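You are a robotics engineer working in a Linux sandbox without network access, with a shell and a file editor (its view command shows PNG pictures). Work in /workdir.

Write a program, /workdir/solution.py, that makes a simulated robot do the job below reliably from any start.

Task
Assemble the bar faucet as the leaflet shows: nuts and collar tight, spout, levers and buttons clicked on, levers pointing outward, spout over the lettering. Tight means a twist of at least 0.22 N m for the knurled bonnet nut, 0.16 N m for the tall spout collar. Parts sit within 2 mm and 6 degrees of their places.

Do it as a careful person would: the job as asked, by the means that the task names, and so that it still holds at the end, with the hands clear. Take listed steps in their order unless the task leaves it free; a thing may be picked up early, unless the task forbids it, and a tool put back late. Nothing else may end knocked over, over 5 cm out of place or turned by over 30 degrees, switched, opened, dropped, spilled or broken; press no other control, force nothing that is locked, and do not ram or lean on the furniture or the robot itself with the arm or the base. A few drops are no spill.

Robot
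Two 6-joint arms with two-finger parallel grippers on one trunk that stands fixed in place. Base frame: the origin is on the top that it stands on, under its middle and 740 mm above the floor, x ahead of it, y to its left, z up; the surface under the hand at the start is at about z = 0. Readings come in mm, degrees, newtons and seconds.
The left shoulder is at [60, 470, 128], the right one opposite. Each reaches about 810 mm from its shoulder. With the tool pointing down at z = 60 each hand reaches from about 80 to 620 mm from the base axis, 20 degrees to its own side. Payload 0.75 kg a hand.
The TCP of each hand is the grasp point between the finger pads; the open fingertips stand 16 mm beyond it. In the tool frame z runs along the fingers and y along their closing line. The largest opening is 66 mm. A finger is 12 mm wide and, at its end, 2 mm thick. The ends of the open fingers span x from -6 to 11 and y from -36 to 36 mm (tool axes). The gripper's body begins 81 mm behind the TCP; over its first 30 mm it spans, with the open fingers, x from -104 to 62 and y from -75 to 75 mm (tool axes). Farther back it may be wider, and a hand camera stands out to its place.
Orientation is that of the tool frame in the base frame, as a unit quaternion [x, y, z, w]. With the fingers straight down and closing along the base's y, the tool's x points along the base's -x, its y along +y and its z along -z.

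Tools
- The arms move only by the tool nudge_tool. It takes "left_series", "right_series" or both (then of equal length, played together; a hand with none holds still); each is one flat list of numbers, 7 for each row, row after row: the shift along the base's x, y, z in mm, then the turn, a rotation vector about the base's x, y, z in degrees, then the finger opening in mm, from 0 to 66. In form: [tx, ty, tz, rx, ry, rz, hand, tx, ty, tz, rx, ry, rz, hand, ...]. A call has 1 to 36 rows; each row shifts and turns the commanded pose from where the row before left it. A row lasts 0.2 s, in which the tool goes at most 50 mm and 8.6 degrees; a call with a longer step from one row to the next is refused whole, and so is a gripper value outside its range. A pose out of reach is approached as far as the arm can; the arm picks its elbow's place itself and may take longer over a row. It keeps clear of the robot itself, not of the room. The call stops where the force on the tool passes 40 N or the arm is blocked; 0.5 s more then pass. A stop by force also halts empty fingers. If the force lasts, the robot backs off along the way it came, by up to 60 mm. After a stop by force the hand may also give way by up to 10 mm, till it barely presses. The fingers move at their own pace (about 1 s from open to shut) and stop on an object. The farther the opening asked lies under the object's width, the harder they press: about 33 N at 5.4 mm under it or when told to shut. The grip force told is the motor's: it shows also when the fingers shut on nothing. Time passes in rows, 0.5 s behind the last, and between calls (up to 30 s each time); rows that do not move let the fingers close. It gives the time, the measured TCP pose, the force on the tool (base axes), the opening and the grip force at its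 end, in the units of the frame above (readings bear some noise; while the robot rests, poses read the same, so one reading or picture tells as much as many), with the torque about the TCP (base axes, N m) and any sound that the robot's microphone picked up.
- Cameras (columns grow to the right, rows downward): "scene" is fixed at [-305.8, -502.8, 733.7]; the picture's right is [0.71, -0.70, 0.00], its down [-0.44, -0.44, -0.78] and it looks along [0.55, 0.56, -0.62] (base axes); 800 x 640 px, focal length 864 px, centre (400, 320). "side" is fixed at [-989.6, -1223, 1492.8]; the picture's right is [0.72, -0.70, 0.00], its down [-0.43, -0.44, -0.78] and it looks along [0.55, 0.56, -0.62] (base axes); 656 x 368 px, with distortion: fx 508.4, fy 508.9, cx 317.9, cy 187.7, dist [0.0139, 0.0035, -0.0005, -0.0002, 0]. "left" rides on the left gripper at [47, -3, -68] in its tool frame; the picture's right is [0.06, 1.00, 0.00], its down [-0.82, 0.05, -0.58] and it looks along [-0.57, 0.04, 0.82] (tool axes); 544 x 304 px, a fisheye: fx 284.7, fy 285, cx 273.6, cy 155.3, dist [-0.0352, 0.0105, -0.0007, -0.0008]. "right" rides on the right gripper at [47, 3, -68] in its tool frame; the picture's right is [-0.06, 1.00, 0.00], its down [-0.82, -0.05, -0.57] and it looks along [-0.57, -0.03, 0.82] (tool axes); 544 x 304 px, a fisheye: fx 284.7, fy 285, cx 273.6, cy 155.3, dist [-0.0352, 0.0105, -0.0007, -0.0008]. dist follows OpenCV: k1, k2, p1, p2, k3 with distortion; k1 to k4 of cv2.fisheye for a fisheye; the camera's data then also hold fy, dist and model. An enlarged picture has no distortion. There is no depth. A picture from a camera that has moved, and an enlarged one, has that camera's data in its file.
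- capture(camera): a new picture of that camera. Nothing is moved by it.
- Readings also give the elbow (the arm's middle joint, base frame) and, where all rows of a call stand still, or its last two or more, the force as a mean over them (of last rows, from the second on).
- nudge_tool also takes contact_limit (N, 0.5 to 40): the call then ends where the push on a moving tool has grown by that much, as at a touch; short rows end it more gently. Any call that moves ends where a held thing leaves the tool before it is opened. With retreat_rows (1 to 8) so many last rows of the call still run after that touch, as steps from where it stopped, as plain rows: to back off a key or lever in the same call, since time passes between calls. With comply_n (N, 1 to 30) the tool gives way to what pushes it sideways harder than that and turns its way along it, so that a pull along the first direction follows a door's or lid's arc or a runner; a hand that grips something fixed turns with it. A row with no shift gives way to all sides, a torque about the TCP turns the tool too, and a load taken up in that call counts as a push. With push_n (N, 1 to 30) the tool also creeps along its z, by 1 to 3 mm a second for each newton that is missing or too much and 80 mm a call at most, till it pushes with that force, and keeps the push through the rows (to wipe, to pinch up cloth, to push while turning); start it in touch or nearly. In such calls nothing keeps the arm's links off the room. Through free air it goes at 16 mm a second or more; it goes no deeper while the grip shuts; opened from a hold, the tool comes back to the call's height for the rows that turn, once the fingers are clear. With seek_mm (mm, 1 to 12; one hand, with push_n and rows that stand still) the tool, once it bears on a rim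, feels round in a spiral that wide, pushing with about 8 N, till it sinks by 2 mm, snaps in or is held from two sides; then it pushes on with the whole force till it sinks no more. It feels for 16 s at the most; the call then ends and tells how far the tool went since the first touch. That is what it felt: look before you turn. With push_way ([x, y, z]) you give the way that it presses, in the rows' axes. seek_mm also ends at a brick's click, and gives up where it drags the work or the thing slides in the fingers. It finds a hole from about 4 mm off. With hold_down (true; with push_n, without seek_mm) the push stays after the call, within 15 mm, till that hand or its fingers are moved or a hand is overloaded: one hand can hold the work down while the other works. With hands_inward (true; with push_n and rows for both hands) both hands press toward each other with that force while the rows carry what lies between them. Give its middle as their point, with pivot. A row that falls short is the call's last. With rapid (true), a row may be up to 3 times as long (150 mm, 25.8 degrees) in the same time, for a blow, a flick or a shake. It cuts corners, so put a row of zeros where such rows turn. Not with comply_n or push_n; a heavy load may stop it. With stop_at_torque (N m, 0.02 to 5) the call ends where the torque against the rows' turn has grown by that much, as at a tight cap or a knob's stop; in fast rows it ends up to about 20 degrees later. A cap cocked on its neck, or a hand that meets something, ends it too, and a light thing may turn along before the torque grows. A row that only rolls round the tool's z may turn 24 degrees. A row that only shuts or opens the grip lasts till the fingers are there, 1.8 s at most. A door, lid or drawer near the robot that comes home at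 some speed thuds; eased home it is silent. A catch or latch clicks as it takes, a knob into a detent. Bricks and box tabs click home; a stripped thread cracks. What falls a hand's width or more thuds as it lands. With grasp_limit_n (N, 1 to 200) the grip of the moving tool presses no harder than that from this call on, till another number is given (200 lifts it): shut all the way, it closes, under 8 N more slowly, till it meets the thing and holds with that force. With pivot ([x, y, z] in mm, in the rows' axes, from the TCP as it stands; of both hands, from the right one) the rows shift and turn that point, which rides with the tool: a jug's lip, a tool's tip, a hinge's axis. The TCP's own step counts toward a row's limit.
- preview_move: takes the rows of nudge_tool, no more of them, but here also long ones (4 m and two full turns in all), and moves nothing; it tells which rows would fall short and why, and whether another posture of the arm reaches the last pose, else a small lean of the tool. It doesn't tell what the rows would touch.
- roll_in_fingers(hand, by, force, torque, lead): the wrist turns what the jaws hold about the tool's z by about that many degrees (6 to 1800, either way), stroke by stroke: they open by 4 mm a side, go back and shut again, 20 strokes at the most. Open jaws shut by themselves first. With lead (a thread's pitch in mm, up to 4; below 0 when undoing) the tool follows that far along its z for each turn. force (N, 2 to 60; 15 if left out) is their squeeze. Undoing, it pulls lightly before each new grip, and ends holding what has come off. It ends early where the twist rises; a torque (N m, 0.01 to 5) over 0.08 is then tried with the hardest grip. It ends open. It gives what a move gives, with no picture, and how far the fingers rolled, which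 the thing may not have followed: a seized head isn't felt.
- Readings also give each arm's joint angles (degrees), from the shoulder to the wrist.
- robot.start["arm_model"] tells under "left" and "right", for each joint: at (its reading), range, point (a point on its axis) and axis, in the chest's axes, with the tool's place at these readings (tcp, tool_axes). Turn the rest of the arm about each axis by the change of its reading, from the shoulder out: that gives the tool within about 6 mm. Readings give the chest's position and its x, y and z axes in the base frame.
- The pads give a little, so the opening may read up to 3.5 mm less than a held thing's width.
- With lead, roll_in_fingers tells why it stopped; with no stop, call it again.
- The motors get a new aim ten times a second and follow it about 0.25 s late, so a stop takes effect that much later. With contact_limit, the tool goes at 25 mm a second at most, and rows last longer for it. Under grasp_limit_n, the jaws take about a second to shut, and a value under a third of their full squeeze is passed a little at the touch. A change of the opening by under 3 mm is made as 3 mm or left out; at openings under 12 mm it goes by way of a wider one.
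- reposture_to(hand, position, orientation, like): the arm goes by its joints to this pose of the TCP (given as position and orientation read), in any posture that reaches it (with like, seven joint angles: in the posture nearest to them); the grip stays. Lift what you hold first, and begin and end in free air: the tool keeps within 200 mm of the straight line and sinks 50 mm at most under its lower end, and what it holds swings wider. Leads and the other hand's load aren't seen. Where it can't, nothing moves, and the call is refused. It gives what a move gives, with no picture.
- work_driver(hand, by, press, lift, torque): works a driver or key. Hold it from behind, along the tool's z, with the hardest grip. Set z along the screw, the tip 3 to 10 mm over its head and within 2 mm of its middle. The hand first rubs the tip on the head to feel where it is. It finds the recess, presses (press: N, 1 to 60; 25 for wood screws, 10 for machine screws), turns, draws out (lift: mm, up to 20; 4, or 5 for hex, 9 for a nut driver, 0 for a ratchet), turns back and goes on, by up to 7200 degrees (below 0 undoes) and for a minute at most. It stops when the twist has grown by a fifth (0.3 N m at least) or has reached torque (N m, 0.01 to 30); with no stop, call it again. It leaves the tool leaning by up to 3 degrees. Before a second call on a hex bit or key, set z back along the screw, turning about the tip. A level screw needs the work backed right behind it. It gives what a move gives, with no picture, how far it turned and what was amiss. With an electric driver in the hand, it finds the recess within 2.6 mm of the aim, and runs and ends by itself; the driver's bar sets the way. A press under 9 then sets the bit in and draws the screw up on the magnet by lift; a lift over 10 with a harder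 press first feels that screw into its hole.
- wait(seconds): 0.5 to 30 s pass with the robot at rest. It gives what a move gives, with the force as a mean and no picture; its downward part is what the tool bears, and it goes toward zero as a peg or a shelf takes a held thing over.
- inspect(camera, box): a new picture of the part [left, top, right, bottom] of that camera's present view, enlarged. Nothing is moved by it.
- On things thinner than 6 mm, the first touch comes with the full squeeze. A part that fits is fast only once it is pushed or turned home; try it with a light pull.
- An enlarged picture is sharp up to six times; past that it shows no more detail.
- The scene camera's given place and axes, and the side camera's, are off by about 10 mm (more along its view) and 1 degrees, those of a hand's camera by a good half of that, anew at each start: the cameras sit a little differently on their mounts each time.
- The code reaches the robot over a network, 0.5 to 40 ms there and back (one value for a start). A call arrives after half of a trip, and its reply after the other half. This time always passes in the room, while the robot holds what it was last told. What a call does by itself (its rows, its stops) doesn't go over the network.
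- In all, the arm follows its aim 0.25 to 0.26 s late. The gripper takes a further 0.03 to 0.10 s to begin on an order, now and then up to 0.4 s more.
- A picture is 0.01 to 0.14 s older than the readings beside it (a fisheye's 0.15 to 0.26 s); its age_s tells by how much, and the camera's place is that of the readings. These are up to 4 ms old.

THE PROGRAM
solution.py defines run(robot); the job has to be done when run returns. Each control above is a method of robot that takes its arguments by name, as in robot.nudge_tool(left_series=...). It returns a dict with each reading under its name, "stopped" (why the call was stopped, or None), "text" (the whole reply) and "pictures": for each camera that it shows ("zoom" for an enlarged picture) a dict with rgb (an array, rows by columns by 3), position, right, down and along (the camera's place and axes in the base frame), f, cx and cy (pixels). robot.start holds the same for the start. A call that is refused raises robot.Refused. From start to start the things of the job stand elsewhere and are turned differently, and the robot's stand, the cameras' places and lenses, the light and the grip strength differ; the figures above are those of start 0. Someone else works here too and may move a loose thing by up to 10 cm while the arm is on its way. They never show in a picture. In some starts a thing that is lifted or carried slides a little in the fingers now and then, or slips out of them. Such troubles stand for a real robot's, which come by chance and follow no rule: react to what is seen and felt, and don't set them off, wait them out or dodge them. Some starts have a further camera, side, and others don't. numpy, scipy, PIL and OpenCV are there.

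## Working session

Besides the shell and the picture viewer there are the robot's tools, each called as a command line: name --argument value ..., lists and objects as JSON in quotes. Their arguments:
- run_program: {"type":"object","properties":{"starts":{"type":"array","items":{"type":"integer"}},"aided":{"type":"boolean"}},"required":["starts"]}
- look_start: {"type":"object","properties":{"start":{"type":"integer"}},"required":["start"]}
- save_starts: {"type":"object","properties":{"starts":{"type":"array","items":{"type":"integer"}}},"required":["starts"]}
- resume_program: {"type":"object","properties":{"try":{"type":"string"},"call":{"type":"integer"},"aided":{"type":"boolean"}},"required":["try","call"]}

Start 0 reads:
time_s: 0.0
left_position: [322.3, 147.2, 226.7]
left_orientation: [0.0, 1.0, 0.004, -0.004]
left_ft_force: [0.0, -0.2, -0.2]
left_wrist_torque: [-0.02, -0.02, 0.02]
left_width: 66.0
left_grasp_force: 0.1
left_joint angles: [50.9, 11.7, 0.0, 75.1, 0.0, 93.9, 50.9]
left_elbow: [135.0, 378.1, 410.1]
right_position: [331.0, -126.3, 226.2]
right_orientation: [0.0, 1.0, -0.006, -0.003]
right_ft_force: [-0.7, -1.1, -0.8]
right_wrist_torque: [-0.02, -0.04, -0.02]
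right_width: 66.0
right_grasp_force: 0.0
right_joint angles: [51.8, 16.3, 0.0, 68.6, -0.1, 95.8, 51.8]
right_elbow: [147.0, -358.8, 399.0]
chest position: [-0.0, -0.0, 128.1]
chest axes: [[1.0, 0.0004, 0.0], [-0.0004, 1.0, 0.0], [0.0, 0.0, 1.0]]
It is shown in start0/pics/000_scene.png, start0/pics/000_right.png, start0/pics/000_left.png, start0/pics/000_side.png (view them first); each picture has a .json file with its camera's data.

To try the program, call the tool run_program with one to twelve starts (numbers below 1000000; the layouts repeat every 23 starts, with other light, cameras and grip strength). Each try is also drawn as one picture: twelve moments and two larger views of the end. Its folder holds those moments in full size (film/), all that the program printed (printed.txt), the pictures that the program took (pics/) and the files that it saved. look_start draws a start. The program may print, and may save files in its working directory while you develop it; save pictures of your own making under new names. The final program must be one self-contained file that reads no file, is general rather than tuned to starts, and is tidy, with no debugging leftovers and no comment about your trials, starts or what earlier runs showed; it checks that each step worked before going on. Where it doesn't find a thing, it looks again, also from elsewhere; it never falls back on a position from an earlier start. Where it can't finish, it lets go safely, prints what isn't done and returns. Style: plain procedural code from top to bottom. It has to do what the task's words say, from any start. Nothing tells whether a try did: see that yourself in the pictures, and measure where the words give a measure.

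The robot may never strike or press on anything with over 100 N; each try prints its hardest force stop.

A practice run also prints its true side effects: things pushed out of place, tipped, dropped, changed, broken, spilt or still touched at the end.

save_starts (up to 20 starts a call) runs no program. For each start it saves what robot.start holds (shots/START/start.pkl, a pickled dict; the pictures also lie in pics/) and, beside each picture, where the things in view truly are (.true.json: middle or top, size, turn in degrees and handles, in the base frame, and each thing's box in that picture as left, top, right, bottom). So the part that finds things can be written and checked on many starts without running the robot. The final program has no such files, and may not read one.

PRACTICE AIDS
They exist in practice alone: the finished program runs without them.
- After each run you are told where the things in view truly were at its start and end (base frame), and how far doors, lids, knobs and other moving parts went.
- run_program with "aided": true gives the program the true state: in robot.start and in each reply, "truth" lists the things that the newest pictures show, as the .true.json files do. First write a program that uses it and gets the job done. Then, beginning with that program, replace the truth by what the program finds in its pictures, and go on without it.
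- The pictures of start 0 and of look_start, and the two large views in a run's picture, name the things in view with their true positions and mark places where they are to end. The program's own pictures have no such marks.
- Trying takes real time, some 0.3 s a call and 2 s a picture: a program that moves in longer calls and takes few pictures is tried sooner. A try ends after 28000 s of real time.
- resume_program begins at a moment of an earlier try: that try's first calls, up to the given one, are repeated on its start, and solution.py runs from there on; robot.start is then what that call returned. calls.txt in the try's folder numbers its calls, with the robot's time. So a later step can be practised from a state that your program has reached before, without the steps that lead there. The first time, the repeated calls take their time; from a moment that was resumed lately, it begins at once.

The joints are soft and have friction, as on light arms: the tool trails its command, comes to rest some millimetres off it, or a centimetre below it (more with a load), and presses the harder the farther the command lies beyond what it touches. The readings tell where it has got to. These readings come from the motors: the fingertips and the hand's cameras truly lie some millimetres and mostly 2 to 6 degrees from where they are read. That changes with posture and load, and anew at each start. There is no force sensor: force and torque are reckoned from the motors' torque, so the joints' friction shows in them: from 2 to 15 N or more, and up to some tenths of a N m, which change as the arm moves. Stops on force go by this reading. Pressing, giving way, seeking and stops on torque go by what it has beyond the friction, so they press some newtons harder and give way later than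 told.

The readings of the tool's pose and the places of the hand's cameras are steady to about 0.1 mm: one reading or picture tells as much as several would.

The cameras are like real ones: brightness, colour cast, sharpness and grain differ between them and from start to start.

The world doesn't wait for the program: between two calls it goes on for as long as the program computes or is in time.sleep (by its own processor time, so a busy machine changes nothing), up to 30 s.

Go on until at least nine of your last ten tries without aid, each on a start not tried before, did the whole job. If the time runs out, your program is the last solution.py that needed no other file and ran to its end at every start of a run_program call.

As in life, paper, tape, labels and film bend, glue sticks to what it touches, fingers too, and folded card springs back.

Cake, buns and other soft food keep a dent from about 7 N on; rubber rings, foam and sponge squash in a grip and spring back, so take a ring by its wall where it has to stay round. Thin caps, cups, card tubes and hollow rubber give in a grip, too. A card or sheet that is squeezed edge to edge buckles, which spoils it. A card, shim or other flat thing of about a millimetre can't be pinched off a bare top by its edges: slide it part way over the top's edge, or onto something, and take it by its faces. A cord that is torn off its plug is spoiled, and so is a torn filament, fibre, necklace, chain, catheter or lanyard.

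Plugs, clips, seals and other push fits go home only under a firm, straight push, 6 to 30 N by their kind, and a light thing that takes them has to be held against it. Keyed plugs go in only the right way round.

```bash
cd /workdir; ls -laR . | head -60; for f in start0/pics/*.json; do echo $f; cat $f; echo; done; nproc; free -g; python3 -V; pip list 2>/dev/null
```

```text
.:
total 16
drwxr-xr-x  4 agent agent 4096 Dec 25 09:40 .
drwxr-xr-x 22 root  root  4096 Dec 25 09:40 ..
drwxr-xr-x  2 agent agent 4096 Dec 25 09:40 pics
drwxr-xr-x  3 agent agent 4096 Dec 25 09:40 start0

./pics:
total 8
drwxr-xr-x 2 agent agent 4096 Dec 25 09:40 .
drwxr-xr-x 4 agent agent 4096 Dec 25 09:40 ..

./start0:
total 12
drwxr-xr-x 3 agent agent 4096 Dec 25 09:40 .
drwxr-xr-x 4 agent agent 4096 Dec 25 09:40 ..
drwxr-xr-x 2 agent agent 4096 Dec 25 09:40 pics

./start0/pics:
total 1584
drwxr-xr-x 2 agent agent   4096 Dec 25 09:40 .
drwxr-xr-x 3 agent agent   4096 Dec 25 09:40 ..
-rw-r--r-- 1 agent agent    271 Jan  1  1970 000_left.json
-rw-r--r-- 1 agent agent 229696 Jan  1  1970 000_left.png
-rw-r--r-- 1 agent agent    276 Jan  1  1970 000_right.json
-rw-r--r-- 1 agent agent 257194 Jan  1  1970 000_right.png
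-rw-r--r-- 1 agent agent    197 Jan  1  1970 000_scene.json
-rw-r--r-- 1 agent agent 748265 Jan  1  1970 000_scene.png
-rw-r--r-- 1 agent agent    278 Jan  1  1970 000_side.json
-rw-r--r-- 1 agent agent 354693 Jan  1  1970 000_side.png
start0/pics/000_left.json
{"position": [275.5, 143.2, 295.0], "right": [-0.0609, 0.9981, 0.009], "down": [0.8202, 0.045, 0.5703], "along": [0.5688, 0.0421, -0.8214], "f": 284.7, "cx": 273.6, "cy": 155.3, "fy": 285.0, "dist": [-0.0352, 0.0105, -0.0007, -0.0008], "model": "fisheye", "age_s": 0.223}
start0/pics/000_right.json
{"position": [284.0, -122.8, 295.1], "right": [0.0585, 0.9982, -0.0127], "down": [0.8197, -0.0407, 0.5714], "along": [0.5699, -0.0439, -0.8206], "f": 284.7, "cx": 273.6, "cy": 155.3, "fy": 285.0, "dist": [-0.0352, 0.0105, -0.0007, -0.0008], "model": "fisheye", "age_s": 0.201}
start0/pics/000_scene.json
{"position": [-305.8, -502.8, 733.7], "right": [0.7093, -0.7049, 0.0], "down": [-0.4375, -0.4402, -0.7841], "along": [0.5527, 0.5562, -0.6206], "f": 863.8, "cx": 400.0, "cy": 320.0, "age_s": 0.073}
start0/pics/000_side.json
{"position": [-989.6, -1223.0, 1492.8], "right": [0.7151, -0.6991, 0.0], "down": [-0.4336, -0.4435, -0.7844], "along": [0.5484, 0.5609, -0.6202], "f": 508.4, "cx": 317.9, "cy": 187.7, "fy": 508.9, "dist": [0.0139, 0.0035, -0.0005, -0.0002, 0], "model": "radial", "age_s": 0.094}
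2
               total        used        free      shared  buff/cache   available
Mem:               3           0           3           0           0           3
Swap:              0           0           0
Python 3.13.15
```

View /workdir/start0/pics/000_scene.png

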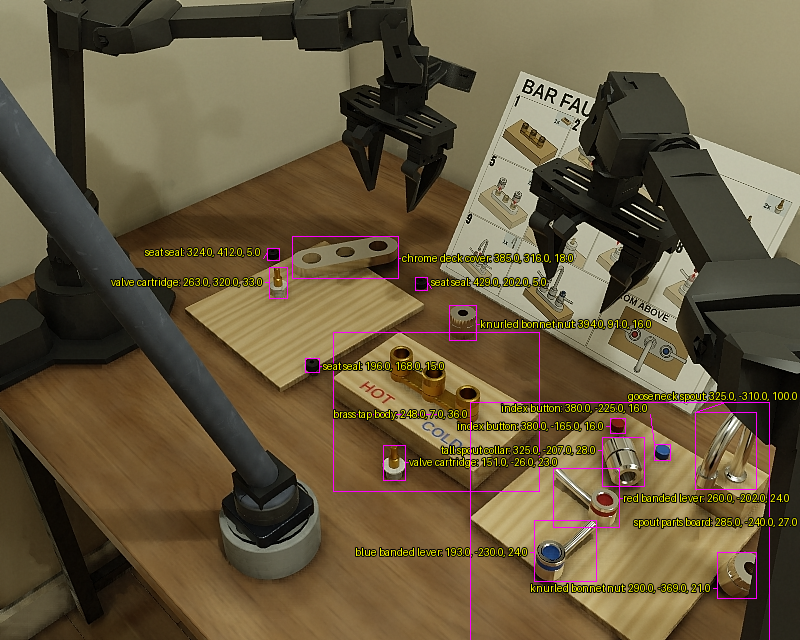

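View /workdir/start0/pics/000_right.png

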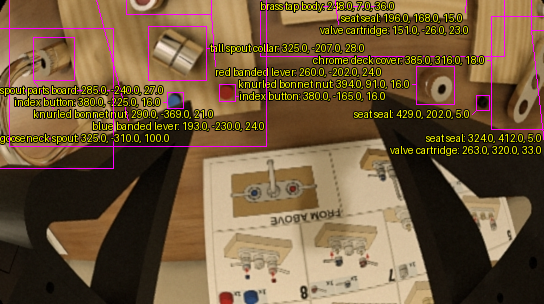

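View /workdir/start0/pics/000_left.png

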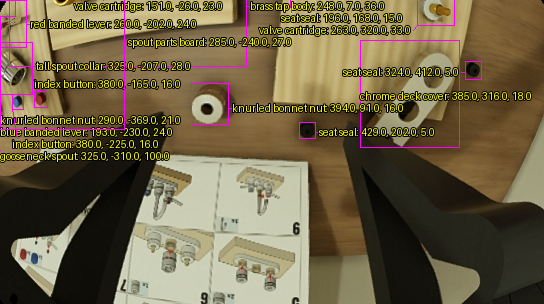

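View /workdir/start0/pics/000_side.png

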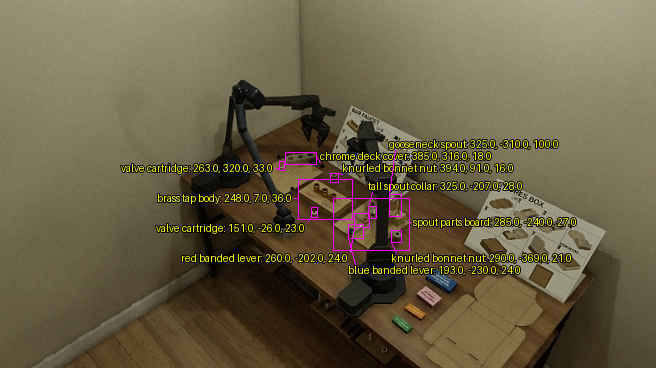

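save_starts --starts '[0,1,2,3,4,5,6,7,8,9,10,11]'

```text
shots/0: start.pkl, pics/000_scene.true.json, pics/000_right.true.json, pics/000_left.true.json, pics/000_side.true.json
shots/1: start.pkl, pics/000_scene.true.json, pics/000_right.true.json, pics/000_left.true.json, pics/000_side.true.json
shots/2: start.pkl, pics/000_scene.true.json, pics/000_right.true.json, pics/000_left.true.json, pics/000_side.true.json
shots/3: start.pkl, pics/000_scene.true.json, pics/000_right.true.json, pics/000_left.true.json, pics/000_side.true.json
shots/4: start.pkl, pics/000_scene.true.json, pics/000_right.true.json, pics/000_left.true.json, pics/000_side.true.json
shots/5: start.pkl, pics/000_scene.true.json, pics/000_right.true.json, pics/000_left.true.json, pics/000_side.true.json
shots/6: start.pkl, pics/000_scene.true.json, pics/000_right.true.json, pics/000_left.true.json, pics/000_side.true.json
shots/7: start.pkl, pics/000_scene.true.json, pics/000_right.true.json, pics/000_left.true.json, pics/000_side.true.json
shots/8: start.pkl, pics/000_scene.true.json, pics/000_right.true.json, pics/000_left.true.json, pics/000_side.true.json
shots/9: start.pkl, pics/000_scene.true.json, pics/000_right.true.json, pics/000_left.true.json, pics/000_side.true.json
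shots/10: start.pkl, pics/000_scene.true.json, pics/000_right.true.json, pics/000_left.true.json, pics/000_side.true.json
shots/11: start.pkl, pics/000_scene.true.json, pics/000_right.true.json, pics/000_left.true.json, pics/000_side.true.json
```

```bash
cd /workdir; ls -R shots | head -40; python3 -c "
import pickle
d=pickle.load(open('shots/0/start.pkl','rb'))
for k,v in d.items():
    if k=='pictures':
        for c,p in v.items(): print(c,{a:(b if a!='rgb' else b.shape) for a,b in p.items()})
    else: print(k,v)
"; cat shots/0/pics/*scene*.true.json; python3 -c "
import numpy,scipy,cv2,PIL;print(numpy.__version__,scipy.__version__,cv2.__version__,PIL.__version__)"; ls $(python3 -c "import numpy,os;print(os.path.dirname(os.path.dirname(numpy.__file__)))"); which gcc cc g++
```

```text
shots:
0
1
10
11
2
3
4
5
6
7
8
9

shots/0:
pics
start.pkl

shots/0/pics:
000_left.json
000_left.png
000_left.true.json
000_right.json
000_right.png
000_right.true.json
000_scene.json
000_scene.png
000_scene.true.json
000_side.json
000_side.png
000_side.true.json

shots/1:
pics
start.pkl

shots/1/pics:
000_left.json
000_left.png
000_left.true.json
stopped None
text time_s: 0.0
left_position: [322.3, 147.2, 226.7]
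left_orientation: [0.0, 1.0, 0.004, -0.004]
left_ft_force: [0.0, -0.2, -0.2]
left_wrist_torque: [-0.02, -0.02, 0.02]
left_width: 66.0
left_grasp_force: 0.1
left_joint angles: [50.9, 11.7, 0.0, 75.1, 0.0, 93.9, 50.9]
left_elbow: [135.0, 378.1, 410.1]
right_position: [331.0, -126.3, 226.2]
right_orientation: [0.0, 1.0, -0.006, -0.003]
right_ft_force: [-0.7, -1.1, -0.8]
right_wrist_torque: [-0.02, -0.04, -0.02]
right_width: 66.0
right_grasp_force: 0.0
right_joint angles: [51.8, 16.3, 0.0, 68.6, -0.1, 95.8, 51.8]
right_elbow: [147.0, -358.8, 399.0]
chest position: [-0.0, -0.0, 128.1]
chest axes: [[1.0, 0.0004, 0.0], [-0.0004, 1.0, 0.0], [0.0, 0.0, 1.0]]
time_s 0.0
left_position [322.3, 147.2, 226.7]
left_orientation [0.0, 1.0, 0.004, -0.004]
left_ft_force [0.0, -0.2, -0.2]
left_wrist_torque [-0.02, -0.02, 0.02]
left_width 66.0
left_grasp_force 0.1
left_joint angles [50.9, 11.7, 0.0, 75.1, 0.0, 93.9, 50.9]
left_elbow [135.0, 378.1, 410.1]
right_position [331.0, -126.3, 226.2]
right_orientation [0.0, 1.0, -0.006, -0.003]
right_ft_force [-0.7, -1.1, -0.8]
right_wrist_torque [-0.02, -0.04, -0.02]
right_width 66.0
right_grasp_force 0.0
right_joint angles [51.8, 16.3, 0.0, 68.6, -0.1, 95.8, 51.8]
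right_elbow [147.0, -358.8, 399.0]
chest position [-0.0, -0.0, 128.1]
chest axes [[1.0, 0.0004, 0.0], [-0.0004, 1.0, 0.0], [0.0, 0.0, 1.0]]
scene {'position': array([-305.8, -502.8,  733.7]), 'right': array([ 0.7093, -0.7049,  0.    ]), 'down': array([-0.4375, -0.4402, -0.7841]), 'along': array([ 0.5527,  0.5562, -0.6206]), 'f': 863.8, 'cx': 400.0, 'cy': 320.0, 'age_s': 0.073, 'rgb': (640, 800, 3)}
right {'position': array([ 284. , -122.8,  295.1]), 'right': array([ 0.0585,  0.9982, -0.0127]), 'down': array([ 0.8197, -0.0407,  0.5714]), 'along': array([ 0.5699, -0.0439, -0.8206]), 'f': 284.7, 'cx': 273.6, 'cy': 155.3, 'fy': 285.0, 'dist': array([-0.0352,  0.0105, -0.0007, -0.0008]), 'model': 'fisheye', 'age_s': 0.201, 'rgb': (304, 544, 3)}
left {'position': array([275.5, 143.2, 295. ]), 'right': array([-0.0609,  0.9981,  0.009 ]), 'down': array([0.8202, 0.045 , 0.5703]), 'along': array([ 0.5688,  0.0421, -0.8214]), 'f': 284.7, 'cx': 273.6, 'cy': 155.3, 'fy': 285.0, 'dist': array([-0.0352,  0.0105, -0.0007, -0.0008]), 'model': 'fisheye', 'age_s': 0.223, 'rgb': (304, 544, 3)}
side {'position': array([ -989.6, -1223. ,  1492.8]), 'right': array([ 0.7151, -0.6991,  0.    ]), 'down': array([-0.4336, -0.4435, -0.7844]), 'along': array([ 0.5484,  0.5609, -0.6202]), 'f': 508.4, 'cx': 317.9, 'cy': 187.7, 'fy': 508.9, 'dist': array([ 0.0139,  0.0035, -0.0005, -0.0002,  0.    ]), 'model': 'radial', 'age_s': 0.094, 'rgb': (368, 656, 3)}
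arm_model {'left': {'at': [50.93, 11.66, 0.0, 75.13, -0.01, 93.89, 50.88], 'range': [[-175.0, 175.0], [-104.0, 70.0], [0.0, 0.0], [2.0, 178.0], [-175.0, 175.0], [-105.0, 126.0], [-175.0, 175.0]], 'point': [[60.0, 470.0, -48.0], [60.0, 470.0, 0.0], [60.0, 470.0, 0.0], [135.0, 377.6, 281.8], [260.8, 222.6, 293.0], [323.8, 145.1, 298.6], [323.0, 146.1, 193.9]], 'axis': [[0.0, 0.0, -1.0], [0.7764, 0.6303, 0.0], [0.0, 0.0, 0.0], [0.7764, 0.6303, 0.0], [-0.6293, 0.7751, -0.056], [0.7764, 0.6303, 0.0002], [0.0073, -0.0093, 0.9999]], 'slides': [False, False, False, False, False, False, False], 'tcp': [322.4, 147.0, 98.9], 'tool_axes': [[-1.0, 0.0001, 0.0065], [0.0002, 1.0, 0.0093], [-0.0065, 0.0093, -0.9999]]}, 'right': {'at': [51.82, 16.29, 0.0, 68.65, -0.14, 95.82, 51.78], 'range': [[-175.0, 175.0], [-104.0, 70.0], [0.0, 0.0], [2.0, 178.0], [-175.0, 175.0], [-105.0, 126.0], [-175.0, 175.0]], 'point': [[60.0, -470.0, -48.0], [60.0, -470.0, 0.0], [60.0, -470.0, 0.0], [147.3, -358.9, 271.3], [270.5, -202.3, 289.0], [332.0, -124.0, 297.8], [331.4, -125.3, 193.1]], 'axis': [[0.0, 0.0, 1.0], [-0.7861, 0.6181, 0.0], [0.0, 0.0, 0.0], [-0.7861, 0.6181, 0.0], [0.6157, 0.783, 0.0883], [-0.786, 0.6183, -0.0025], [-0.0062, -0.0118, -0.9999]], 'slides': [False, False, False, False, False, False, False], 'tcp': [330.9, -126.4, 98.1], 'tool_axes': [[-1.0, 0.0003, 0.0054], [0.0002, 0.9999, -0.0118], [-0.0054, -0.0118, -0.9999]]}}
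{"time_s": 0.0, "things": [{"name": "brass tap body", "centre": [248.0, 7.0, 36.0], "size": [220.0, 120.0, 72.0], "yaw": -88.0, "tilt": 0, "foot_top_z": [0.0, 72.0], "box": [333, 332, 539, 491]}, {"name": "chrome deck cover", "centre": [385.0, 316.0, 18.0], "size": [160.0, 50.0, 16.0], "yaw": 154.0, "tilt": 0, "foot_top_z": [10.0, 26.0], "box": [292, 236, 398, 278]}, {"name": "seat seal", "centre": [196.0, 168.0, 15.0], "size": [18.0, 18.0, 10.0], "yaw": 162.0, "tilt": 0, "foot_top_z": [10.0, 21.0], "box": [305, 358, 319, 372]}, {"name": "seat seal", "centre": [324.0, 412.0, 5.0], "size": [18.0, 18.0, 10.0], "yaw": 70.0, "tilt": 0, "foot_top_z": [0.0, 11.0], "box": [267, 248, 279, 260]}, {"name": "seat seal", "centre": [429.0, 202.0, 5.0], "size": [18.0, 18.0, 10.0], "yaw": 35.0, "tilt": 0, "foot_top_z": [0.0, 11.0], "box": [415, 277, 427, 290]}, {"name": "valve cartridge", "centre": [263.0, 320.0, 33.0], "size": [25.0, 25.0, 46.0], "yaw": -92.0, "tilt": 0, "foot_top_z": [10.0, 56.0], "box": [269, 267, 287, 298]}, {"name": "valve cartridge", "centre": [151.0, -26.0, 23.0], "size": [25.0, 25.0, 46.0], "yaw": 173.0, "tilt": 0, "foot_top_z": [0.0, 46.0], "box": [383, 445, 405, 480]}, {"name": "knurled bonnet nut", "centre": [394.0, 91.0, 16.0], "size": [35.0, 35.0, 32.0], "yaw": -113.0, "tilt": 0, "foot_top_z": [0.0, 32.0], "box": [449, 305, 476, 340]}, {"name": "knurled bonnet nut", "centre": [290.0, -369.0, 21.0], "size": [35.0, 35.0, 32.0], "yaw": 11.0, "tilt": 19, "foot_top_z": [-1.0, 42.0], "box": [717, 552, 756, 598]}, {"name": "tall spout collar", "centre": [325.0, -207.0, 28.0], "size": [35.0, 35.0, 44.0], "yaw": 54.0, "tilt": 90, "foot_top_z": [10.0, 45.0], "box": [602, 437, 644, 486]}, {"name": "red banded lever", "centre": [260.0, -202.0, 24.0], "size": [77.0, 28.0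, 28.0], "yaw": -90.0, "tilt": 0, "foot_top_z": [10.0, 38.0], "box": [553, 468, 619, 527]}, {"name": "blue banded lever", "centre": [193.0, -230.0, 24.0], "size": [77.0, 28.0, 28.0], "yaw": -5.0, "tilt": 0, "foot_top_z": [10.0, 38.0], "box": [534, 520, 596, 581]}, {"name": "index button", "centre": [380.0, -165.0, 16.0], "size": [16.0, 16.0, 11.0], "yaw": -90.0, "tilt": 0, "foot_top_z": [10.0, 21.0], "box": [610, 418, 625, 433]}, {"name": "index button", "centre": [380.0, -225.0, 16.0], "size": [16.0, 16.0, 11.0], "yaw": -90.0, "tilt": 0, "foot_top_z": [10.0, 21.0], "box": [654, 444, 670, 460]}, {"name": "gooseneck spout", "centre": [325.0, -310.0, 100.0], "size": [22.0, 104.0, 176.0], "yaw": -90.0, "tilt": 3, "foot_top_z": [10.0, 191.0], "box": [695, 412, 756, 489]}, {"name": "spout parts board", "centre": [285.0, -240.0, 27.0], "size": [220.0, 250.0, 54.0], "yaw": -90.0, "tilt": 0, "foot_top_z": [0.0, 54.0], "box": [470, 402, 769, 640]}]}2.3.5 1.16.1 4.12.0 12.3.0
OpenGL
PIL
__pycache__
absl
absl_py-2.2.2.dist-info
etils
etils-1.12.0.dist-info
fsspec
fsspec-2024.12.0.dist-info
glfw
glfw-2.10.0.dist-info
importlib_resources
importlib_resources-6.4.4.dist-info
mujoco
mujoco-3.10.0.dist-info
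mujoco.libs
numpy
numpy-2.3.5.dist-info
numpy.libs
pillow-12.3.0.dist-info
pillow.libs
pyopengl-3.1.10.dist-info
scipy
scipy-1.16.1.dist-info
scipy.libs
typing_extensions-4.15.0.dist-info
typing_extensions.py
zipp
zipp-3.21.0.dist-infowhich: no gcc in (/usr/local/sbin:/usr/local/bin:/usr/sbin:/usr/bin:/sbin:/bin)
which: no cc in (/usr/local/sbin:/usr/local/bin:/usr/sbin:/usr/bin:/sbin:/bin)
which: no g++ in (/usr/local/sbin:/usr/local/bin:/usr/sbin:/usr/bin:/sbin:/bin)
```

```bash
cd /workdir; python3 -c "
import json,glob
for s in range(12):
    th={}
    print('---',s)
    t=json.load(open(f'shots/{s}/pics/000_scene.true.json'))
    for x in t['things']: print('  ',x['name'],x['centre'],x['yaw'],x['tilt'],x['foot_top_z'],[ (k,v) for k,v in x.items() if k not in ('name','centre','yaw','tilt','foot_top_z','size','box')])
"
python3 -c "
import pickle,numpy as np
from PIL import Image
ims=[pickle.load(open(f'shots/{s}/start.pkl','rb'))['pictures']['scene']['rgb'] for s in range(12)]
Image.fromarray(np.vstack([np.hstack(ims[0:2]),np.hstack(ims[2:4])])).save('m0.png')
Image.fromarray(np.vstack([np.hstack(ims[4:6]),np.hstack(ims[6:8])])).save('m1.png')
Image.fromarray(np.vstack([np.hstack(ims[8:10]),np.hstack(ims[10:12])])).save('m2.png')
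"
```

```text
--- 0
   brass tap body [248.0, 7.0, 36.0] -88.0 0 [0.0, 72.0] []
   chrome deck cover [385.0, 316.0, 18.0] 154.0 0 [10.0, 26.0] []
   seat seal [196.0, 168.0, 15.0] 162.0 0 [10.0, 21.0] []
   seat seal [324.0, 412.0, 5.0] 70.0 0 [0.0, 11.0] []
   seat seal [429.0, 202.0, 5.0] 35.0 0 [0.0, 11.0] []
   valve cartridge [263.0, 320.0, 33.0] -92.0 0 [10.0, 56.0] []
   valve cartridge [151.0, -26.0, 23.0] 173.0 0 [0.0, 46.0] []
   knurled bonnet nut [394.0, 91.0, 16.0] -113.0 0 [0.0, 32.0] []
   knurled bonnet nut [290.0, -369.0, 21.0] 11.0 19 [-1.0, 42.0] []
   tall spout collar [325.0, -207.0, 28.0] 54.0 90 [10.0, 45.0] []
   red banded lever [260.0, -202.0, 24.0] -90.0 0 [10.0, 38.0] []
   blue banded lever [193.0, -230.0, 24.0] -5.0 0 [10.0, 38.0] []
   index button [380.0, -165.0, 16.0] -90.0 0 [10.0, 21.0] []
   index button [380.0, -225.0, 16.0] -90.0 0 [10.0, 21.0] []
   gooseneck spout [325.0, -310.0, 100.0] -90.0 3 [10.0, 191.0] []
   spout parts board [285.0, -240.0, 27.0] -90.0 0 [0.0, 54.0] []
--- 1
   brass tap body [330.0, -1.0, 36.0] -88.0 0 [0.0, 72.0] []
   chrome deck cover [370.0, 246.0, 18.0] 180.0 0 [10.0, 26.0] []
   seat seal [206.0, 30.0, 5.0] 147.0 0 [0.0, 11.0] []
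   seat seal [163.0, 113.0, 5.0] -106.0 0 [0.0, 11.0] []
   seat seal [219.0, 141.0, 10.0] 35.0 53 [-4.0, 23.0] []
   valve cartridge [320.0, 307.0, 33.0] -88.0 0 [10.0, 56.0] []
   valve cartridge [197.0, 231.0, 23.0] 9.0 0 [0.0, 46.0] []
   knurled bonnet nut [172.0, -284.0, 16.0] 8.0 0 [0.0, 32.0] []
   knurled bonnet nut [479.0, -336.0, 16.0] 156.0 0 [0.0, 32.0] []
   tall spout collar [211.0, -47.0, 18.0] 13.0 90 [0.0, 35.0] []
   red banded lever [310.0, -202.0, 24.0] -90.0 0 [10.0, 38.0] []
   blue banded lever [163.0, -136.0, 14.0] -160.0 0 [0.0, 28.0] []
   index button [430.0, -165.0, 16.0] -90.0 0 [10.0, 21.0] []
   index button [430.0, -225.0, 16.0] -90.0 0 [10.0, 21.0] []
   gooseneck spout [375.0, -310.0, 100.0] -90.0 3 [10.0, 191.0] []
   valve parts board [332.0, 263.0, 5.0] -88.0 0 [0.0, 10.0] []
--- 2
   brass tap body [275.0, -40.0, 36.0] -90.0 0 [0.0, 72.0] []
   chrome deck cover [112.0, 312.0, 8.0] -114.0 0 [0.0, 16.0] []
   seat seal [173.0, 56.0, 5.0] -58.0 0 [0.0, 11.0] []
   seat seal [366.0, 9.0, 5.0] -154.0 0 [0.0, 11.0] []
   seat seal [205.0, 381.0, 5.0] -103.0 0 [0.0, 11.0] []
   valve cartridge [275.0, 255.0, 33.0] -90.0 0 [10.0, 56.0] []
   valve cartridge [365.0, 79.0, 23.0] 113.0 0 [0.0, 46.0] []
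   knurled bonnet nut [409.0, -87.0, 16.0] -84.0 0 [0.0, 32.0] []
   knurled bonnet nut [230.0, -431.0, 16.0] -109.0 0 [0.0, 32.0] []
   tall spout collar [66.0, -298.0, 18.0] -33.0 90 [-3.0, 38.0] []
   red banded lever [260.0, -252.0, 24.0] -90.0 0 [10.0, 38.0] []
   blue banded lever [97.0, -197.0, 14.0] -142.0 0 [0.0, 28.0] []
   index button [380.0, -215.0, 16.0] -90.0 0 [10.0, 21.0] []
   index button [380.0, -275.0, 16.0] -90.0 0 [10.0, 21.0] []
   gooseneck spout [325.0, -360.0, 100.0] -90.0 3 [10.0, 191.0] []
   spout parts board [285.0, -290.0, 27.0] -90.0 0 [0.0, 54.0] []
--- 3
   brass tap body [307.0, 2.0, 36.0] -90.0 0 [0.0, 72.0] []
   chrome deck cover [476.0, 299.0, 17.0] -165.0 7 [-1.0, 35.0] []
   seat seal [319.0, 453.0, 5.0] -105.0 0 [0.0, 11.0] []
   seat seal [336.0, 125.0, 5.0] -64.0 180 [0.0, 11.0] []
   seat seal [174.0, 137.0, 5.0] -140.0 0 [0.0, 11.0] []
   valve cartridge [335.0, 301.0, 33.0] -88.0 0 [10.0, 56.0] []
   valve cartridge [189.0, 183.0, 23.0] 129.0 0 [0.0, 46.0] []
   knurled bonnet nut [253.0, -408.0, 16.0] 57.0 0 [0.0, 32.0] []
   knurled bonnet nut [517.0, -249.0, 16.0] 47.0 0 [0.0, 32.0] []
   tall spout collar [172.0, -251.0, 18.0] -53.0 90 [0.0, 35.0] []
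   red banded lever [310.0, -202.0, 24.0] -90.0 0 [10.0, 38.0] []
   blue banded lever [166.0, -366.0, 14.0] -148.0 0 [0.0, 28.0] []
   index button [430.0, -165.0, 16.0] -90.0 0 [10.0, 21.0] []
   index button [430.0, -225.0, 16.0] -90.0 0 [10.0, 21.0] []
   gooseneck spout [375.0, -310.0, 100.0] -90.0 3 [10.0, 191.0] []
   spout parts board [335.0, -240.0, 27.0] -90.0 0 [0.0, 54.0] []
--- 4
   brass tap body [321.0, 10.0, 36.0] -92.0 0 [0.0, 72.0] []
   chrome deck cover [490.0, 291.0, 15.0] -21.0 5 [-1.0, 31.0] []
   seat seal [175.0, 429.0, 5.0] 40.0 0 [0.0, 11.0] []
   seat seal [212.0, 1.0, 5.0] 53.0 0 [0.0, 11.0] []
   seat seal [278.0, 378.0, 9.0] -145.0 51 [-4.0, 23.0] []
   valve cartridge [325.0, 305.0, 33.0] -90.0 0 [10.0, 56.0] []
   valve cartridge [398.0, 154.0, 33.0] 80.0 0 [10.0, 56.0] []
   knurled bonnet nut [329.0, -371.0, 16.0] 30.0 0 [0.0, 32.0] []
   knurled bonnet nut [213.0, -68.0, 16.0] -81.0 0 [0.0, 32.0] []
   tall spout collar [232.0, -382.0, 18.0] -175.0 90 [0.0, 35.0] []
   red banded lever [310.0, -202.0, 24.0] -90.0 0 [10.0, 38.0] []
   blue banded lever [452.0, 47.0, 14.0] -118.0 0 [0.0, 28.0] []
   index button [430.0, -165.0, 16.0] -90.0 0 [10.0, 21.0] []
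   index button [430.0, -225.0, 16.0] -90.0 0 [10.0, 21.0] []
   gooseneck spout [375.0, -310.0, 100.0] -90.0 3 [10.0, 191.0] []
   spout parts board [335.0, -240.0, 27.0] -90.0 0 [0.0, 54.0] []
--- 5
   brass tap body [289.0, -30.0, 36.0] -94.0 0 [0.0, 72.0] []
   chrome deck cover [408.0, 286.0, 18.0] 12.0 0 [10.0, 26.0] []
   seat seal [39.0, 163.0, 5.0] -63.0 0 [0.0, 11.0] []
   seat seal [363.0, 205.0, 15.0] -74.0 0 [10.0, 21.0] []
   seat seal [96.0, 144.0, 5.0] -64.0 0 [0.0, 11.0] []
   valve cartridge [281.0, 260.0, 33.0] -89.0 0 [10.0, 56.0] []
   valve cartridge [133.0, 319.0, 23.0] -15.0 0 [0.0, 46.0] []
   knurled bonnet nut [173.0, -247.0, 26.0] -48.0 0 [10.0, 42.0] []
   knurled bonnet nut [141.0, -186.0, 21.0] 172.0 19 [-1.0, 42.0] []
   tall spout collar [458.0, -302.0, 18.0] 89.0 90 [0.0, 35.0] []
   red banded lever [260.0, -252.0, 24.0] -90.0 0 [10.0, 38.0] []
   blue banded lever [460.0, -380.0, 14.0] -32.0 0 [0.0, 28.0] []
   index button [380.0, -215.0, 16.0] -90.0 0 [10.0, 21.0] []
   index button [380.0, -275.0, 16.0] -90.0 0 [10.0, 21.0] []
   gooseneck spout [325.0, -360.0, 100.0] -90.0 3 [10.0, 191.0] []
   valve parts board [292.0, 215.0, 5.0] -89.0 0 [0.0, 10.0] []
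--- 6
   brass tap body [303.0, -44.0, 36.0] -88.0 0 [0.0, 72.0] []
   chrome deck cover [416.0, 236.0, 17.0] -158.0 7 [-1.0, 36.0] []
   seat seal [197.0, 168.0, 15.0] 180.0 0 [10.0, 21.0] []
   seat seal [133.0, 218.0, 5.0] -170.0 0 [0.0, 11.0] []
   seat seal [408.0, -96.0, 5.0] -15.0 0 [0.0, 11.0] []
   valve cartridge [275.0, 255.0, 33.0] -90.0 0 [10.0, 56.0] []
   valve cartridge [139.0, 164.0, 23.0] -161.0 0 [0.0, 46.0] []
   knurled bonnet nut [125.0, -296.0, 16.0] 160.0 0 [0.0, 32.0] []
   knurled bonnet nut [326.0, -427.0, 16.0] -153.0 0 [0.0, 32.0] []
   tall spout collar [176.0, -154.0, 18.0] 121.0 90 [0.0, 35.0] []
   red banded lever [260.0, -252.0, 24.0] -90.0 0 [10.0, 38.0] []
   blue banded lever [455.0, -392.0, 14.0] -41.0 0 [0.0, 28.0] []
   index button [380.0, -215.0, 16.0] -90.0 0 [10.0, 21.0] []
   index button [380.0, -275.0, 16.0] -90.0 0 [10.0, 21.0] []
   gooseneck spout [325.0, -360.0, 100.0] -90.0 3 [10.0, 191.0] []
   valve parts board [285.0, 210.0, 5.0] -90.0 0 [0.0, 10.0] []
--- 7
   brass tap body [261.0, -42.0, 36.0] -92.0 0 [0.0, 72.0] []
   chrome deck cover [370.0, 276.0, 18.0] 98.0 0 [10.0, 26.0] []
   seat seal [141.0, 46.0, 5.0] 112.0 0 [0.0, 11.0] []
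   seat seal [434.0, -41.0, 5.0] 103.0 0 [0.0, 11.0] []
   seat seal [105.0, 144.0, 5.0] 26.0 0 [0.0, 11.0] []
   valve cartridge [299.0, 275.0, 33.0] -94.0 0 [10.0, 56.0] []
   valve cartridge [256.0, 295.0, 33.0] -11.0 0 [10.0, 56.0] []
   knurled bonnet nut [255.0, 131.0, 26.0] 147.0 0 [10.0, 42.0] []
   knurled bonnet nut [417.0, -142.0, 16.0] 106.0 0 [0.0, 32.0] []
   tall spout collar [231.0, -457.0, 18.0] -47.0 90 [-4.0, 39.0] []
   red banded lever [260.0, -252.0, 24.0] -90.0 0 [10.0, 38.0] []
   blue banded lever [98.0, -310.0, 14.0] -136.0 0 [0.0, 28.0] []
   index button [380.0, -215.0, 16.0] -90.0 0 [10.0, 21.0] []
   index button [380.0, -275.0, 16.0] -90.0 0 [10.0, 21.0] []
   gooseneck spout [325.0, -360.0, 100.0] -90.0 3 [10.0, 191.0] []
   spout parts board [285.0, -290.0, 27.0] -90.0 0 [0.0, 54.0] []
--- 8
   brass tap body [274.0, -36.0, 36.0] -86.0 0 [0.0, 72.0] []
   chrome deck cover [372.0, 298.0, 18.0] 92.0 0 [10.0, 26.0] []
   seat seal [158.0, 138.0, 5.0] -68.0 0 [0.0, 11.0] []
   seat seal [132.0, 259.0, 5.0] -31.0 0 [0.0, 11.0] []
   seat seal [100.0, 150.0, 5.0] 52.0 0 [0.0, 11.0] []
   valve cartridge [303.0, 252.0, 33.0] -90.0 0 [10.0, 56.0] []
   valve cartridge [177.0, 259.0, 23.0] -66.0 0 [0.0, 46.0] []
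   knurled bonnet nut [188.0, -262.0, 26.0] -70.0 0 [10.0, 42.0] []
   knurled bonnet nut [421.0, -123.0, 16.0] 134.0 0 [0.0, 32.0] []
   tall spout collar [103.0, -292.0, 18.0] 135.0 90 [0.0, 35.0] []
   red banded lever [265.0, -242.0, 24.0] -90.0 0 [10.0, 38.0] []
   blue banded lever [271.0, -457.0, 14.0] -22.0 0 [0.0, 28.0] []
   index button [385.0, -205.0, 16.0] -90.0 0 [10.0, 21.0] []
   index button [385.0, -265.0, 16.0] -90.0 0 [10.0, 21.0] []
   gooseneck spout [330.0, -350.0, 100.0] -90.0 3 [10.0, 191.0] []
   valve parts board [313.0, 207.0, 5.0] -90.0 0 [0.0, 10.0] []
--- 9
   brass tap body [325.0, 10.0, 36.0] -90.0 0 [0.0, 72.0] []
   chrome deck cover [446.0, 91.0, 14.0] -94.0 4 [0.0, 28.0] []
   seat seal [503.0, 261.0, 5.0] 116.0 0 [0.0, 11.0] []
   seat seal [89.0, 92.0, 5.0] -6.0 0 [0.0, 11.0] []
   seat seal [230.0, 83.0, 5.0] -150.0 0 [0.0, 11.0] []
   valve cartridge [325.0, 305.0, 33.0] -90.0 0 [10.0, 56.0] []
   valve cartridge [169.0, 274.0, 23.0] -89.0 0 [0.0, 46.0] []
   knurled bonnet nut [383.0, -373.0, 16.0] -146.0 0 [0.0, 32.0] []
   knurled bonnet nut [492.0, -275.0, 16.0] 120.0 0 [0.0, 32.0] []
   tall spout collar [290.0, -391.0, 18.0] -116.0 90 [0.0, 35.0] []
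   red banded lever [310.0, -202.0, 24.0] -90.0 0 [10.0, 38.0] []
   blue banded lever [451.0, -46.0, 14.0] -36.0 0 [0.0, 28.0] []
   index button [430.0, -165.0, 16.0] -90.0 0 [10.0, 21.0] []
   index button [430.0, -225.0, 16.0] -90.0 0 [10.0, 21.0] []
   gooseneck spout [375.0, -310.0, 100.0] -90.0 3 [10.0, 191.0] []
   valve parts board [335.0, 260.0, 5.0] -90.0 0 [0.0, 10.0] []
--- 10
   brass tap body [301.0, 6.0, 36.0] -83.0 0 [0.0, 72.0] []
   chrome deck cover [429.0, 264.0, 18.0] 113.0 0 [10.0, 26.0] []
   seat seal [453.0, 64.0, 5.0] -79.0 0 [0.0, 11.0] []
   seat seal [292.0, 279.0, 15.0] -106.0 0 [10.0, 21.0] []
   seat seal [364.0, 175.0, 15.0] 39.0 0 [10.0, 21.0] []
   valve cartridge [322.0, 324.0, 33.0] -83.0 0 [10.0, 56.0] []
   valve cartridge [413.0, -94.0, 23.0] -168.0 0 [0.0, 46.0] []
   knurled bonnet nut [244.0, -400.0, 16.0] 153.0 0 [0.0, 32.0] []
   knurled bonnet nut [175.0, -133.0, 16.0] 117.0 0 [0.0, 32.0] []
   tall spout collar [166.0, -237.0, 18.0] -164.0 90 [-5.0, 40.0] []
   red banded lever [310.0, -202.0, 24.0] -90.0 0 [10.0, 38.0] []
   blue banded lever [370.0, -208.0, 24.0] -90.0 0 [10.0, 38.0] []
   index button [430.0, -165.0, 16.0] -90.0 0 [10.0, 21.0] []
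   index button [430.0, -225.0, 16.0] -90.0 0 [10.0, 21.0] []
   gooseneck spout [375.0, -310.0, 100.0] -90.0 3 [10.0, 191.0] []
   spout parts board [335.0, -240.0, 27.0] -90.0 0 [0.0, 54.0] []
--- 11
   brass tap body [325.0, 10.0, 36.0] -90.0 0 [0.0, 72.0] []
   chrome deck cover [433.0, 236.0, 18.0] -65.0 0 [10.0, 26.0] []
   seat seal [241.0, 422.0, 5.0] 108.0 0 [0.0, 11.0] []
   seat seal [445.0, 351.0, 15.0] 60.0 0 [10.0, 21.0] []
   seat seal [463.0, 23.0, 5.0] -101.0 0 [0.0, 11.0] []
   valve cartridge [325.0, 305.0, 33.0] -90.0 0 [10.0, 56.0] []
   valve cartridge [418.0, 122.0, 23.0] 110.0 0 [0.0, 46.0] []
   knurled bonnet nut [420.0, -386.0, 16.0] -118.0 0 [0.0, 32.0] []
   knurled bonnet nut [224.0, -281.0, 26.0] -176.0 0 [10.0, 42.0] []
   tall spout collar [378.0, -236.0, 28.0] -19.0 90 [3.0, 52.0] []
   red banded lever [310.0, -202.0, 24.0] -90.0 0 [10.0, 38.0] []
   blue banded lever [272.0, -385.0, 11.0] -77.0 22 [-17.0, 39.0] []
   index button [430.0, -165.0, 16.0] -90.0 0 [10.0, 21.0] []
   index button [430.0, -225.0, 16.0] -90.0 0 [10.0, 21.0] []
   gooseneck spout [375.0, -310.0, 100.0] -90.0 3 [10.0, 191.0] []
   spout parts board [335.0, -240.0, 27.0] -90.0 0 [0.0, 54.0] []
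```

View /workdir/m0.png

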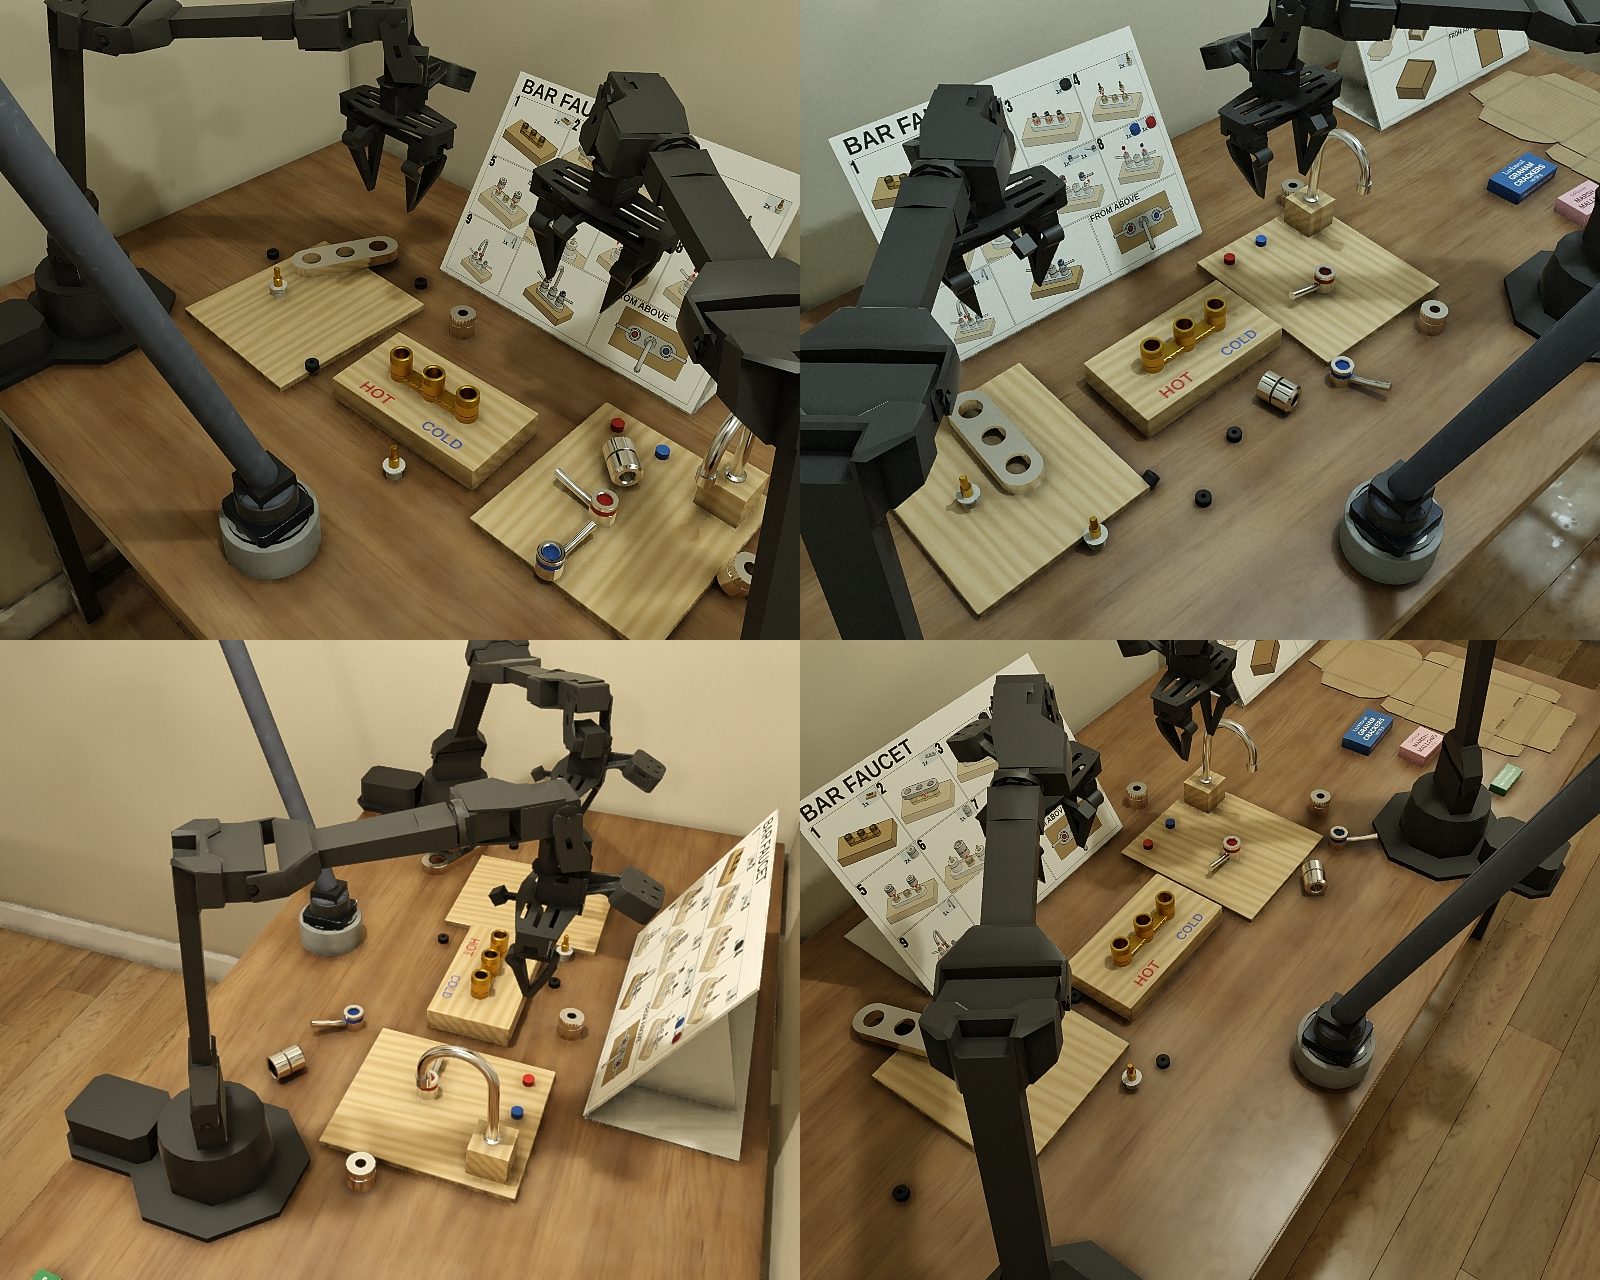

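```bash
cd /workdir; cat > solution.py <<'EOF'
import numpy as np
def run(robot):
    r = robot.nudge_tool(left_series=[-15,40,10,0,0,0,66]*5, right_series=[-25,-35,15,0,0,0,66]*5)
    print(r['text'], list(r.keys()), list(r['pictures'].keys()))
    r = robot.capture(camera='scene')
    print(r['text'], list(r.keys()))
    for box in ([20,20,420,380],[20,100,180,260],[130,60,290,200],[230,20,390,160],[60,170,220,310],[170,120,330,260],[270,90,420,210],[110,240,260,370],[190,200,340,320],[270,170,420,290]):
        r = robot.inspect(camera='scene', box=box)
    print(r['text'], {k:(v if k!='rgb' else v.shape) for k,v in r['pictures']['zoom'].items()})
    r = robot.inspect(camera='left', box=[100,20,400,250])
    print(r['text'], {k:(v if k!='rgb' else v.shape) for k,v in r['pictures']['zoom'].items()})
EOF
```

```text
(no output)
```

run_program --starts '[1]' --aided true

```text
start 1: the program ran to its end; ended at 2 s after 13 calls; force stops 0; side effects: none; picture: runs/002_start1/film.png
truly, at the start (base frame, mm): brass tap body middle [330.0, -1.0, 36.0], turned -88.0 degrees; chrome deck cover middle [370.0, 246.0, 18.0], turned 180.0 degrees; seat seal middle [206.0, 30.0, 5.0], turned 147.0 degrees; seat seal middle [163.0, 113.0, 5.0], turned -106.0 degrees; seat seal middle [219.0, 141.0, 10.0], turned 35.0 degrees; valve cartridge middle [320.0, 307.0, 33.0], turned -88.0 degrees; valve cartridge middle [197.0, 231.0, 23.0], turned 9.0 degrees; knurled bonnet nut middle [172.0, -284.0, 16.0], turned 8.0 degrees; knurled bonnet nut middle [479.0, -336.0, 16.0], turned 156.0 degrees; tall spout collar middle [211.0, -47.0, 18.0], turned 13.0 degrees; red banded lever middle [310.0, -202.0, 24.0], turned -90.0 degrees; blue banded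 lever middle [163.0, -136.0, 14.0], turned -160.0 degrees; index button middle [430.0, -165.0, 16.0], turned -90.0 degrees; index button middle [430.0, -225.0, 16.0], turned -90.0 degrees; gooseneck spout middle [375.0, -310.0, 100.0], turned -90.0 degrees; valve parts board middle [332.0, 263.0, 5.0], turned -88.0 degrees
truly, at the end (base frame, mm): brass tap body middle [330.0, -1.0, 36.0], turned -88.0 degrees; chrome deck cover middle [370.0, 246.0, 18.0], turned 180.0 degrees; seat seal middle [206.0, 30.0, 5.0], turned 147.0 degrees; seat seal middle [163.0, 113.0, 5.0], turned -106.0 degrees; seat seal middle [219.0, 141.0, 10.0], turned 35.0 degrees; valve cartridge middle [320.0, 307.0, 33.0], turned -88.0 degrees; valve cartridge middle [197.0, 231.0, 23.0], turned 9.0 degrees; knurled bonnet nut middle [172.0, -284.0, 16.0], turned 8.0 degrees; knurled bonnet nut middle [479.0, -336.0, 16.0], turned 156.0 degrees; tall spout collar middle [211.0, -47.0, 18.0], turned 13.0 degrees; red banded lever middle [310.0, -202.0, 24.0], turned -90.0 degrees; blue banded lever middle [163.0, -136.0, 14.0], turned -160.0 degrees; index button middle [430.0, -165.0, 16.0], turned -90.0 degrees; index button middle [430.0, -225.0, 16.0], turned -90.0 degrees; gooseneck spout middle [375.0, -310.0, 100.0], turned -90.0 degrees; valve parts board middle [332.0, 263.0, 5.0], turned -88.0 degrees
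time_s: 1.6
left_position: [297.4, 398.1, 278.3]
left_orientation: [0.001, 1.0, 0.003, -0.005]
left_ft_force: [10.5, -4.8, 6.9]
left_wrist_torque: [-0.09, -0.34, 0.05]
left_width: 65.9
left_grasp_force: 0.1
left_joint angles: [16.9, -19.8, 0.0, 100.7, -0.1, 99.9, 16.7]
left_elbow: [16.1, 483.0, 430.2]
right_position: [204.2, -311.3, 305.6]
right_orientation: [0.0, 1.0, -0.003, -0.003]
right_ft_force: [4.6, 7.4, 6.9]
right_wrist_torque: [0.26, -0.23, -0.01]
right_width: 65.9
right_grasp_force: 0.1
right_joint angles: [47.7, -25.1, 0.0, 99.6, 0.0, 106.0, 47.6]
right_elbow: [11.0, -524.0, 424.9]
left joints allow a turn about the tool's z of: [190.0, -150.0]
right joints allow a turn about the tool's z of: [120.0, -220.0]
chest position: [-0.0, 0.0, 128.0]
chest axes: [[1.0, 0.0, 0.0], [0.0, 1.0, 0.0], [0.0, 0.0, 1.0]] ['stopped', 'text', 'time_s', 'left_position', 'left_orientation', 'left_ft_force', 'left_wrist_torque', 'left_width', 'left_grasp_force', 'left_joint angles', 'left_elbow', 'right_position', 'right_orientation', 'right_ft_force', 'right_wrist_torque', 'right_width', 'right_grasp_force', 'right_joint angles', 'right_elbow', "left joints allow a turn about the tool's z of", "right joints allow a turn about the tool's z of", 'chest position', 'chest axes', 'truth', 'pictures'] []
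taken ['stopped', 'text', 'taken', 'truth', 'pictures']
5.33 times; it has an f, cx and cy of its own {'position': array([-245.6,  466.6,  805.5]), 'right': array([-0.6537, -0.7567,  0.    ]), 'down': array([-0.5424,  0.4686, -0.6973]), 'along': array([ 0.5277, -0.4558, -0.7168]), 'f': 4689.0, 'cx': 693.3, 'cy': 800.0, 'age_s': 0.029, 'rgb': (640, 800, 3)}
1.45 times; it has an f, cx and cy of its own {'position': array([251.4, 396.5, 345.7]), 'right': array([-0.0584,  0.9983,  0.0043]), 'down': array([0.8243, 0.0457, 0.5643]), 'along': array([ 0.5631,  0.0366, -0.8256]), 'f': 412.1, 'cx': 326.0, 'cy': 314.8, 'age_s': 0.202, 'rgb': (544, 544, 3)}
```

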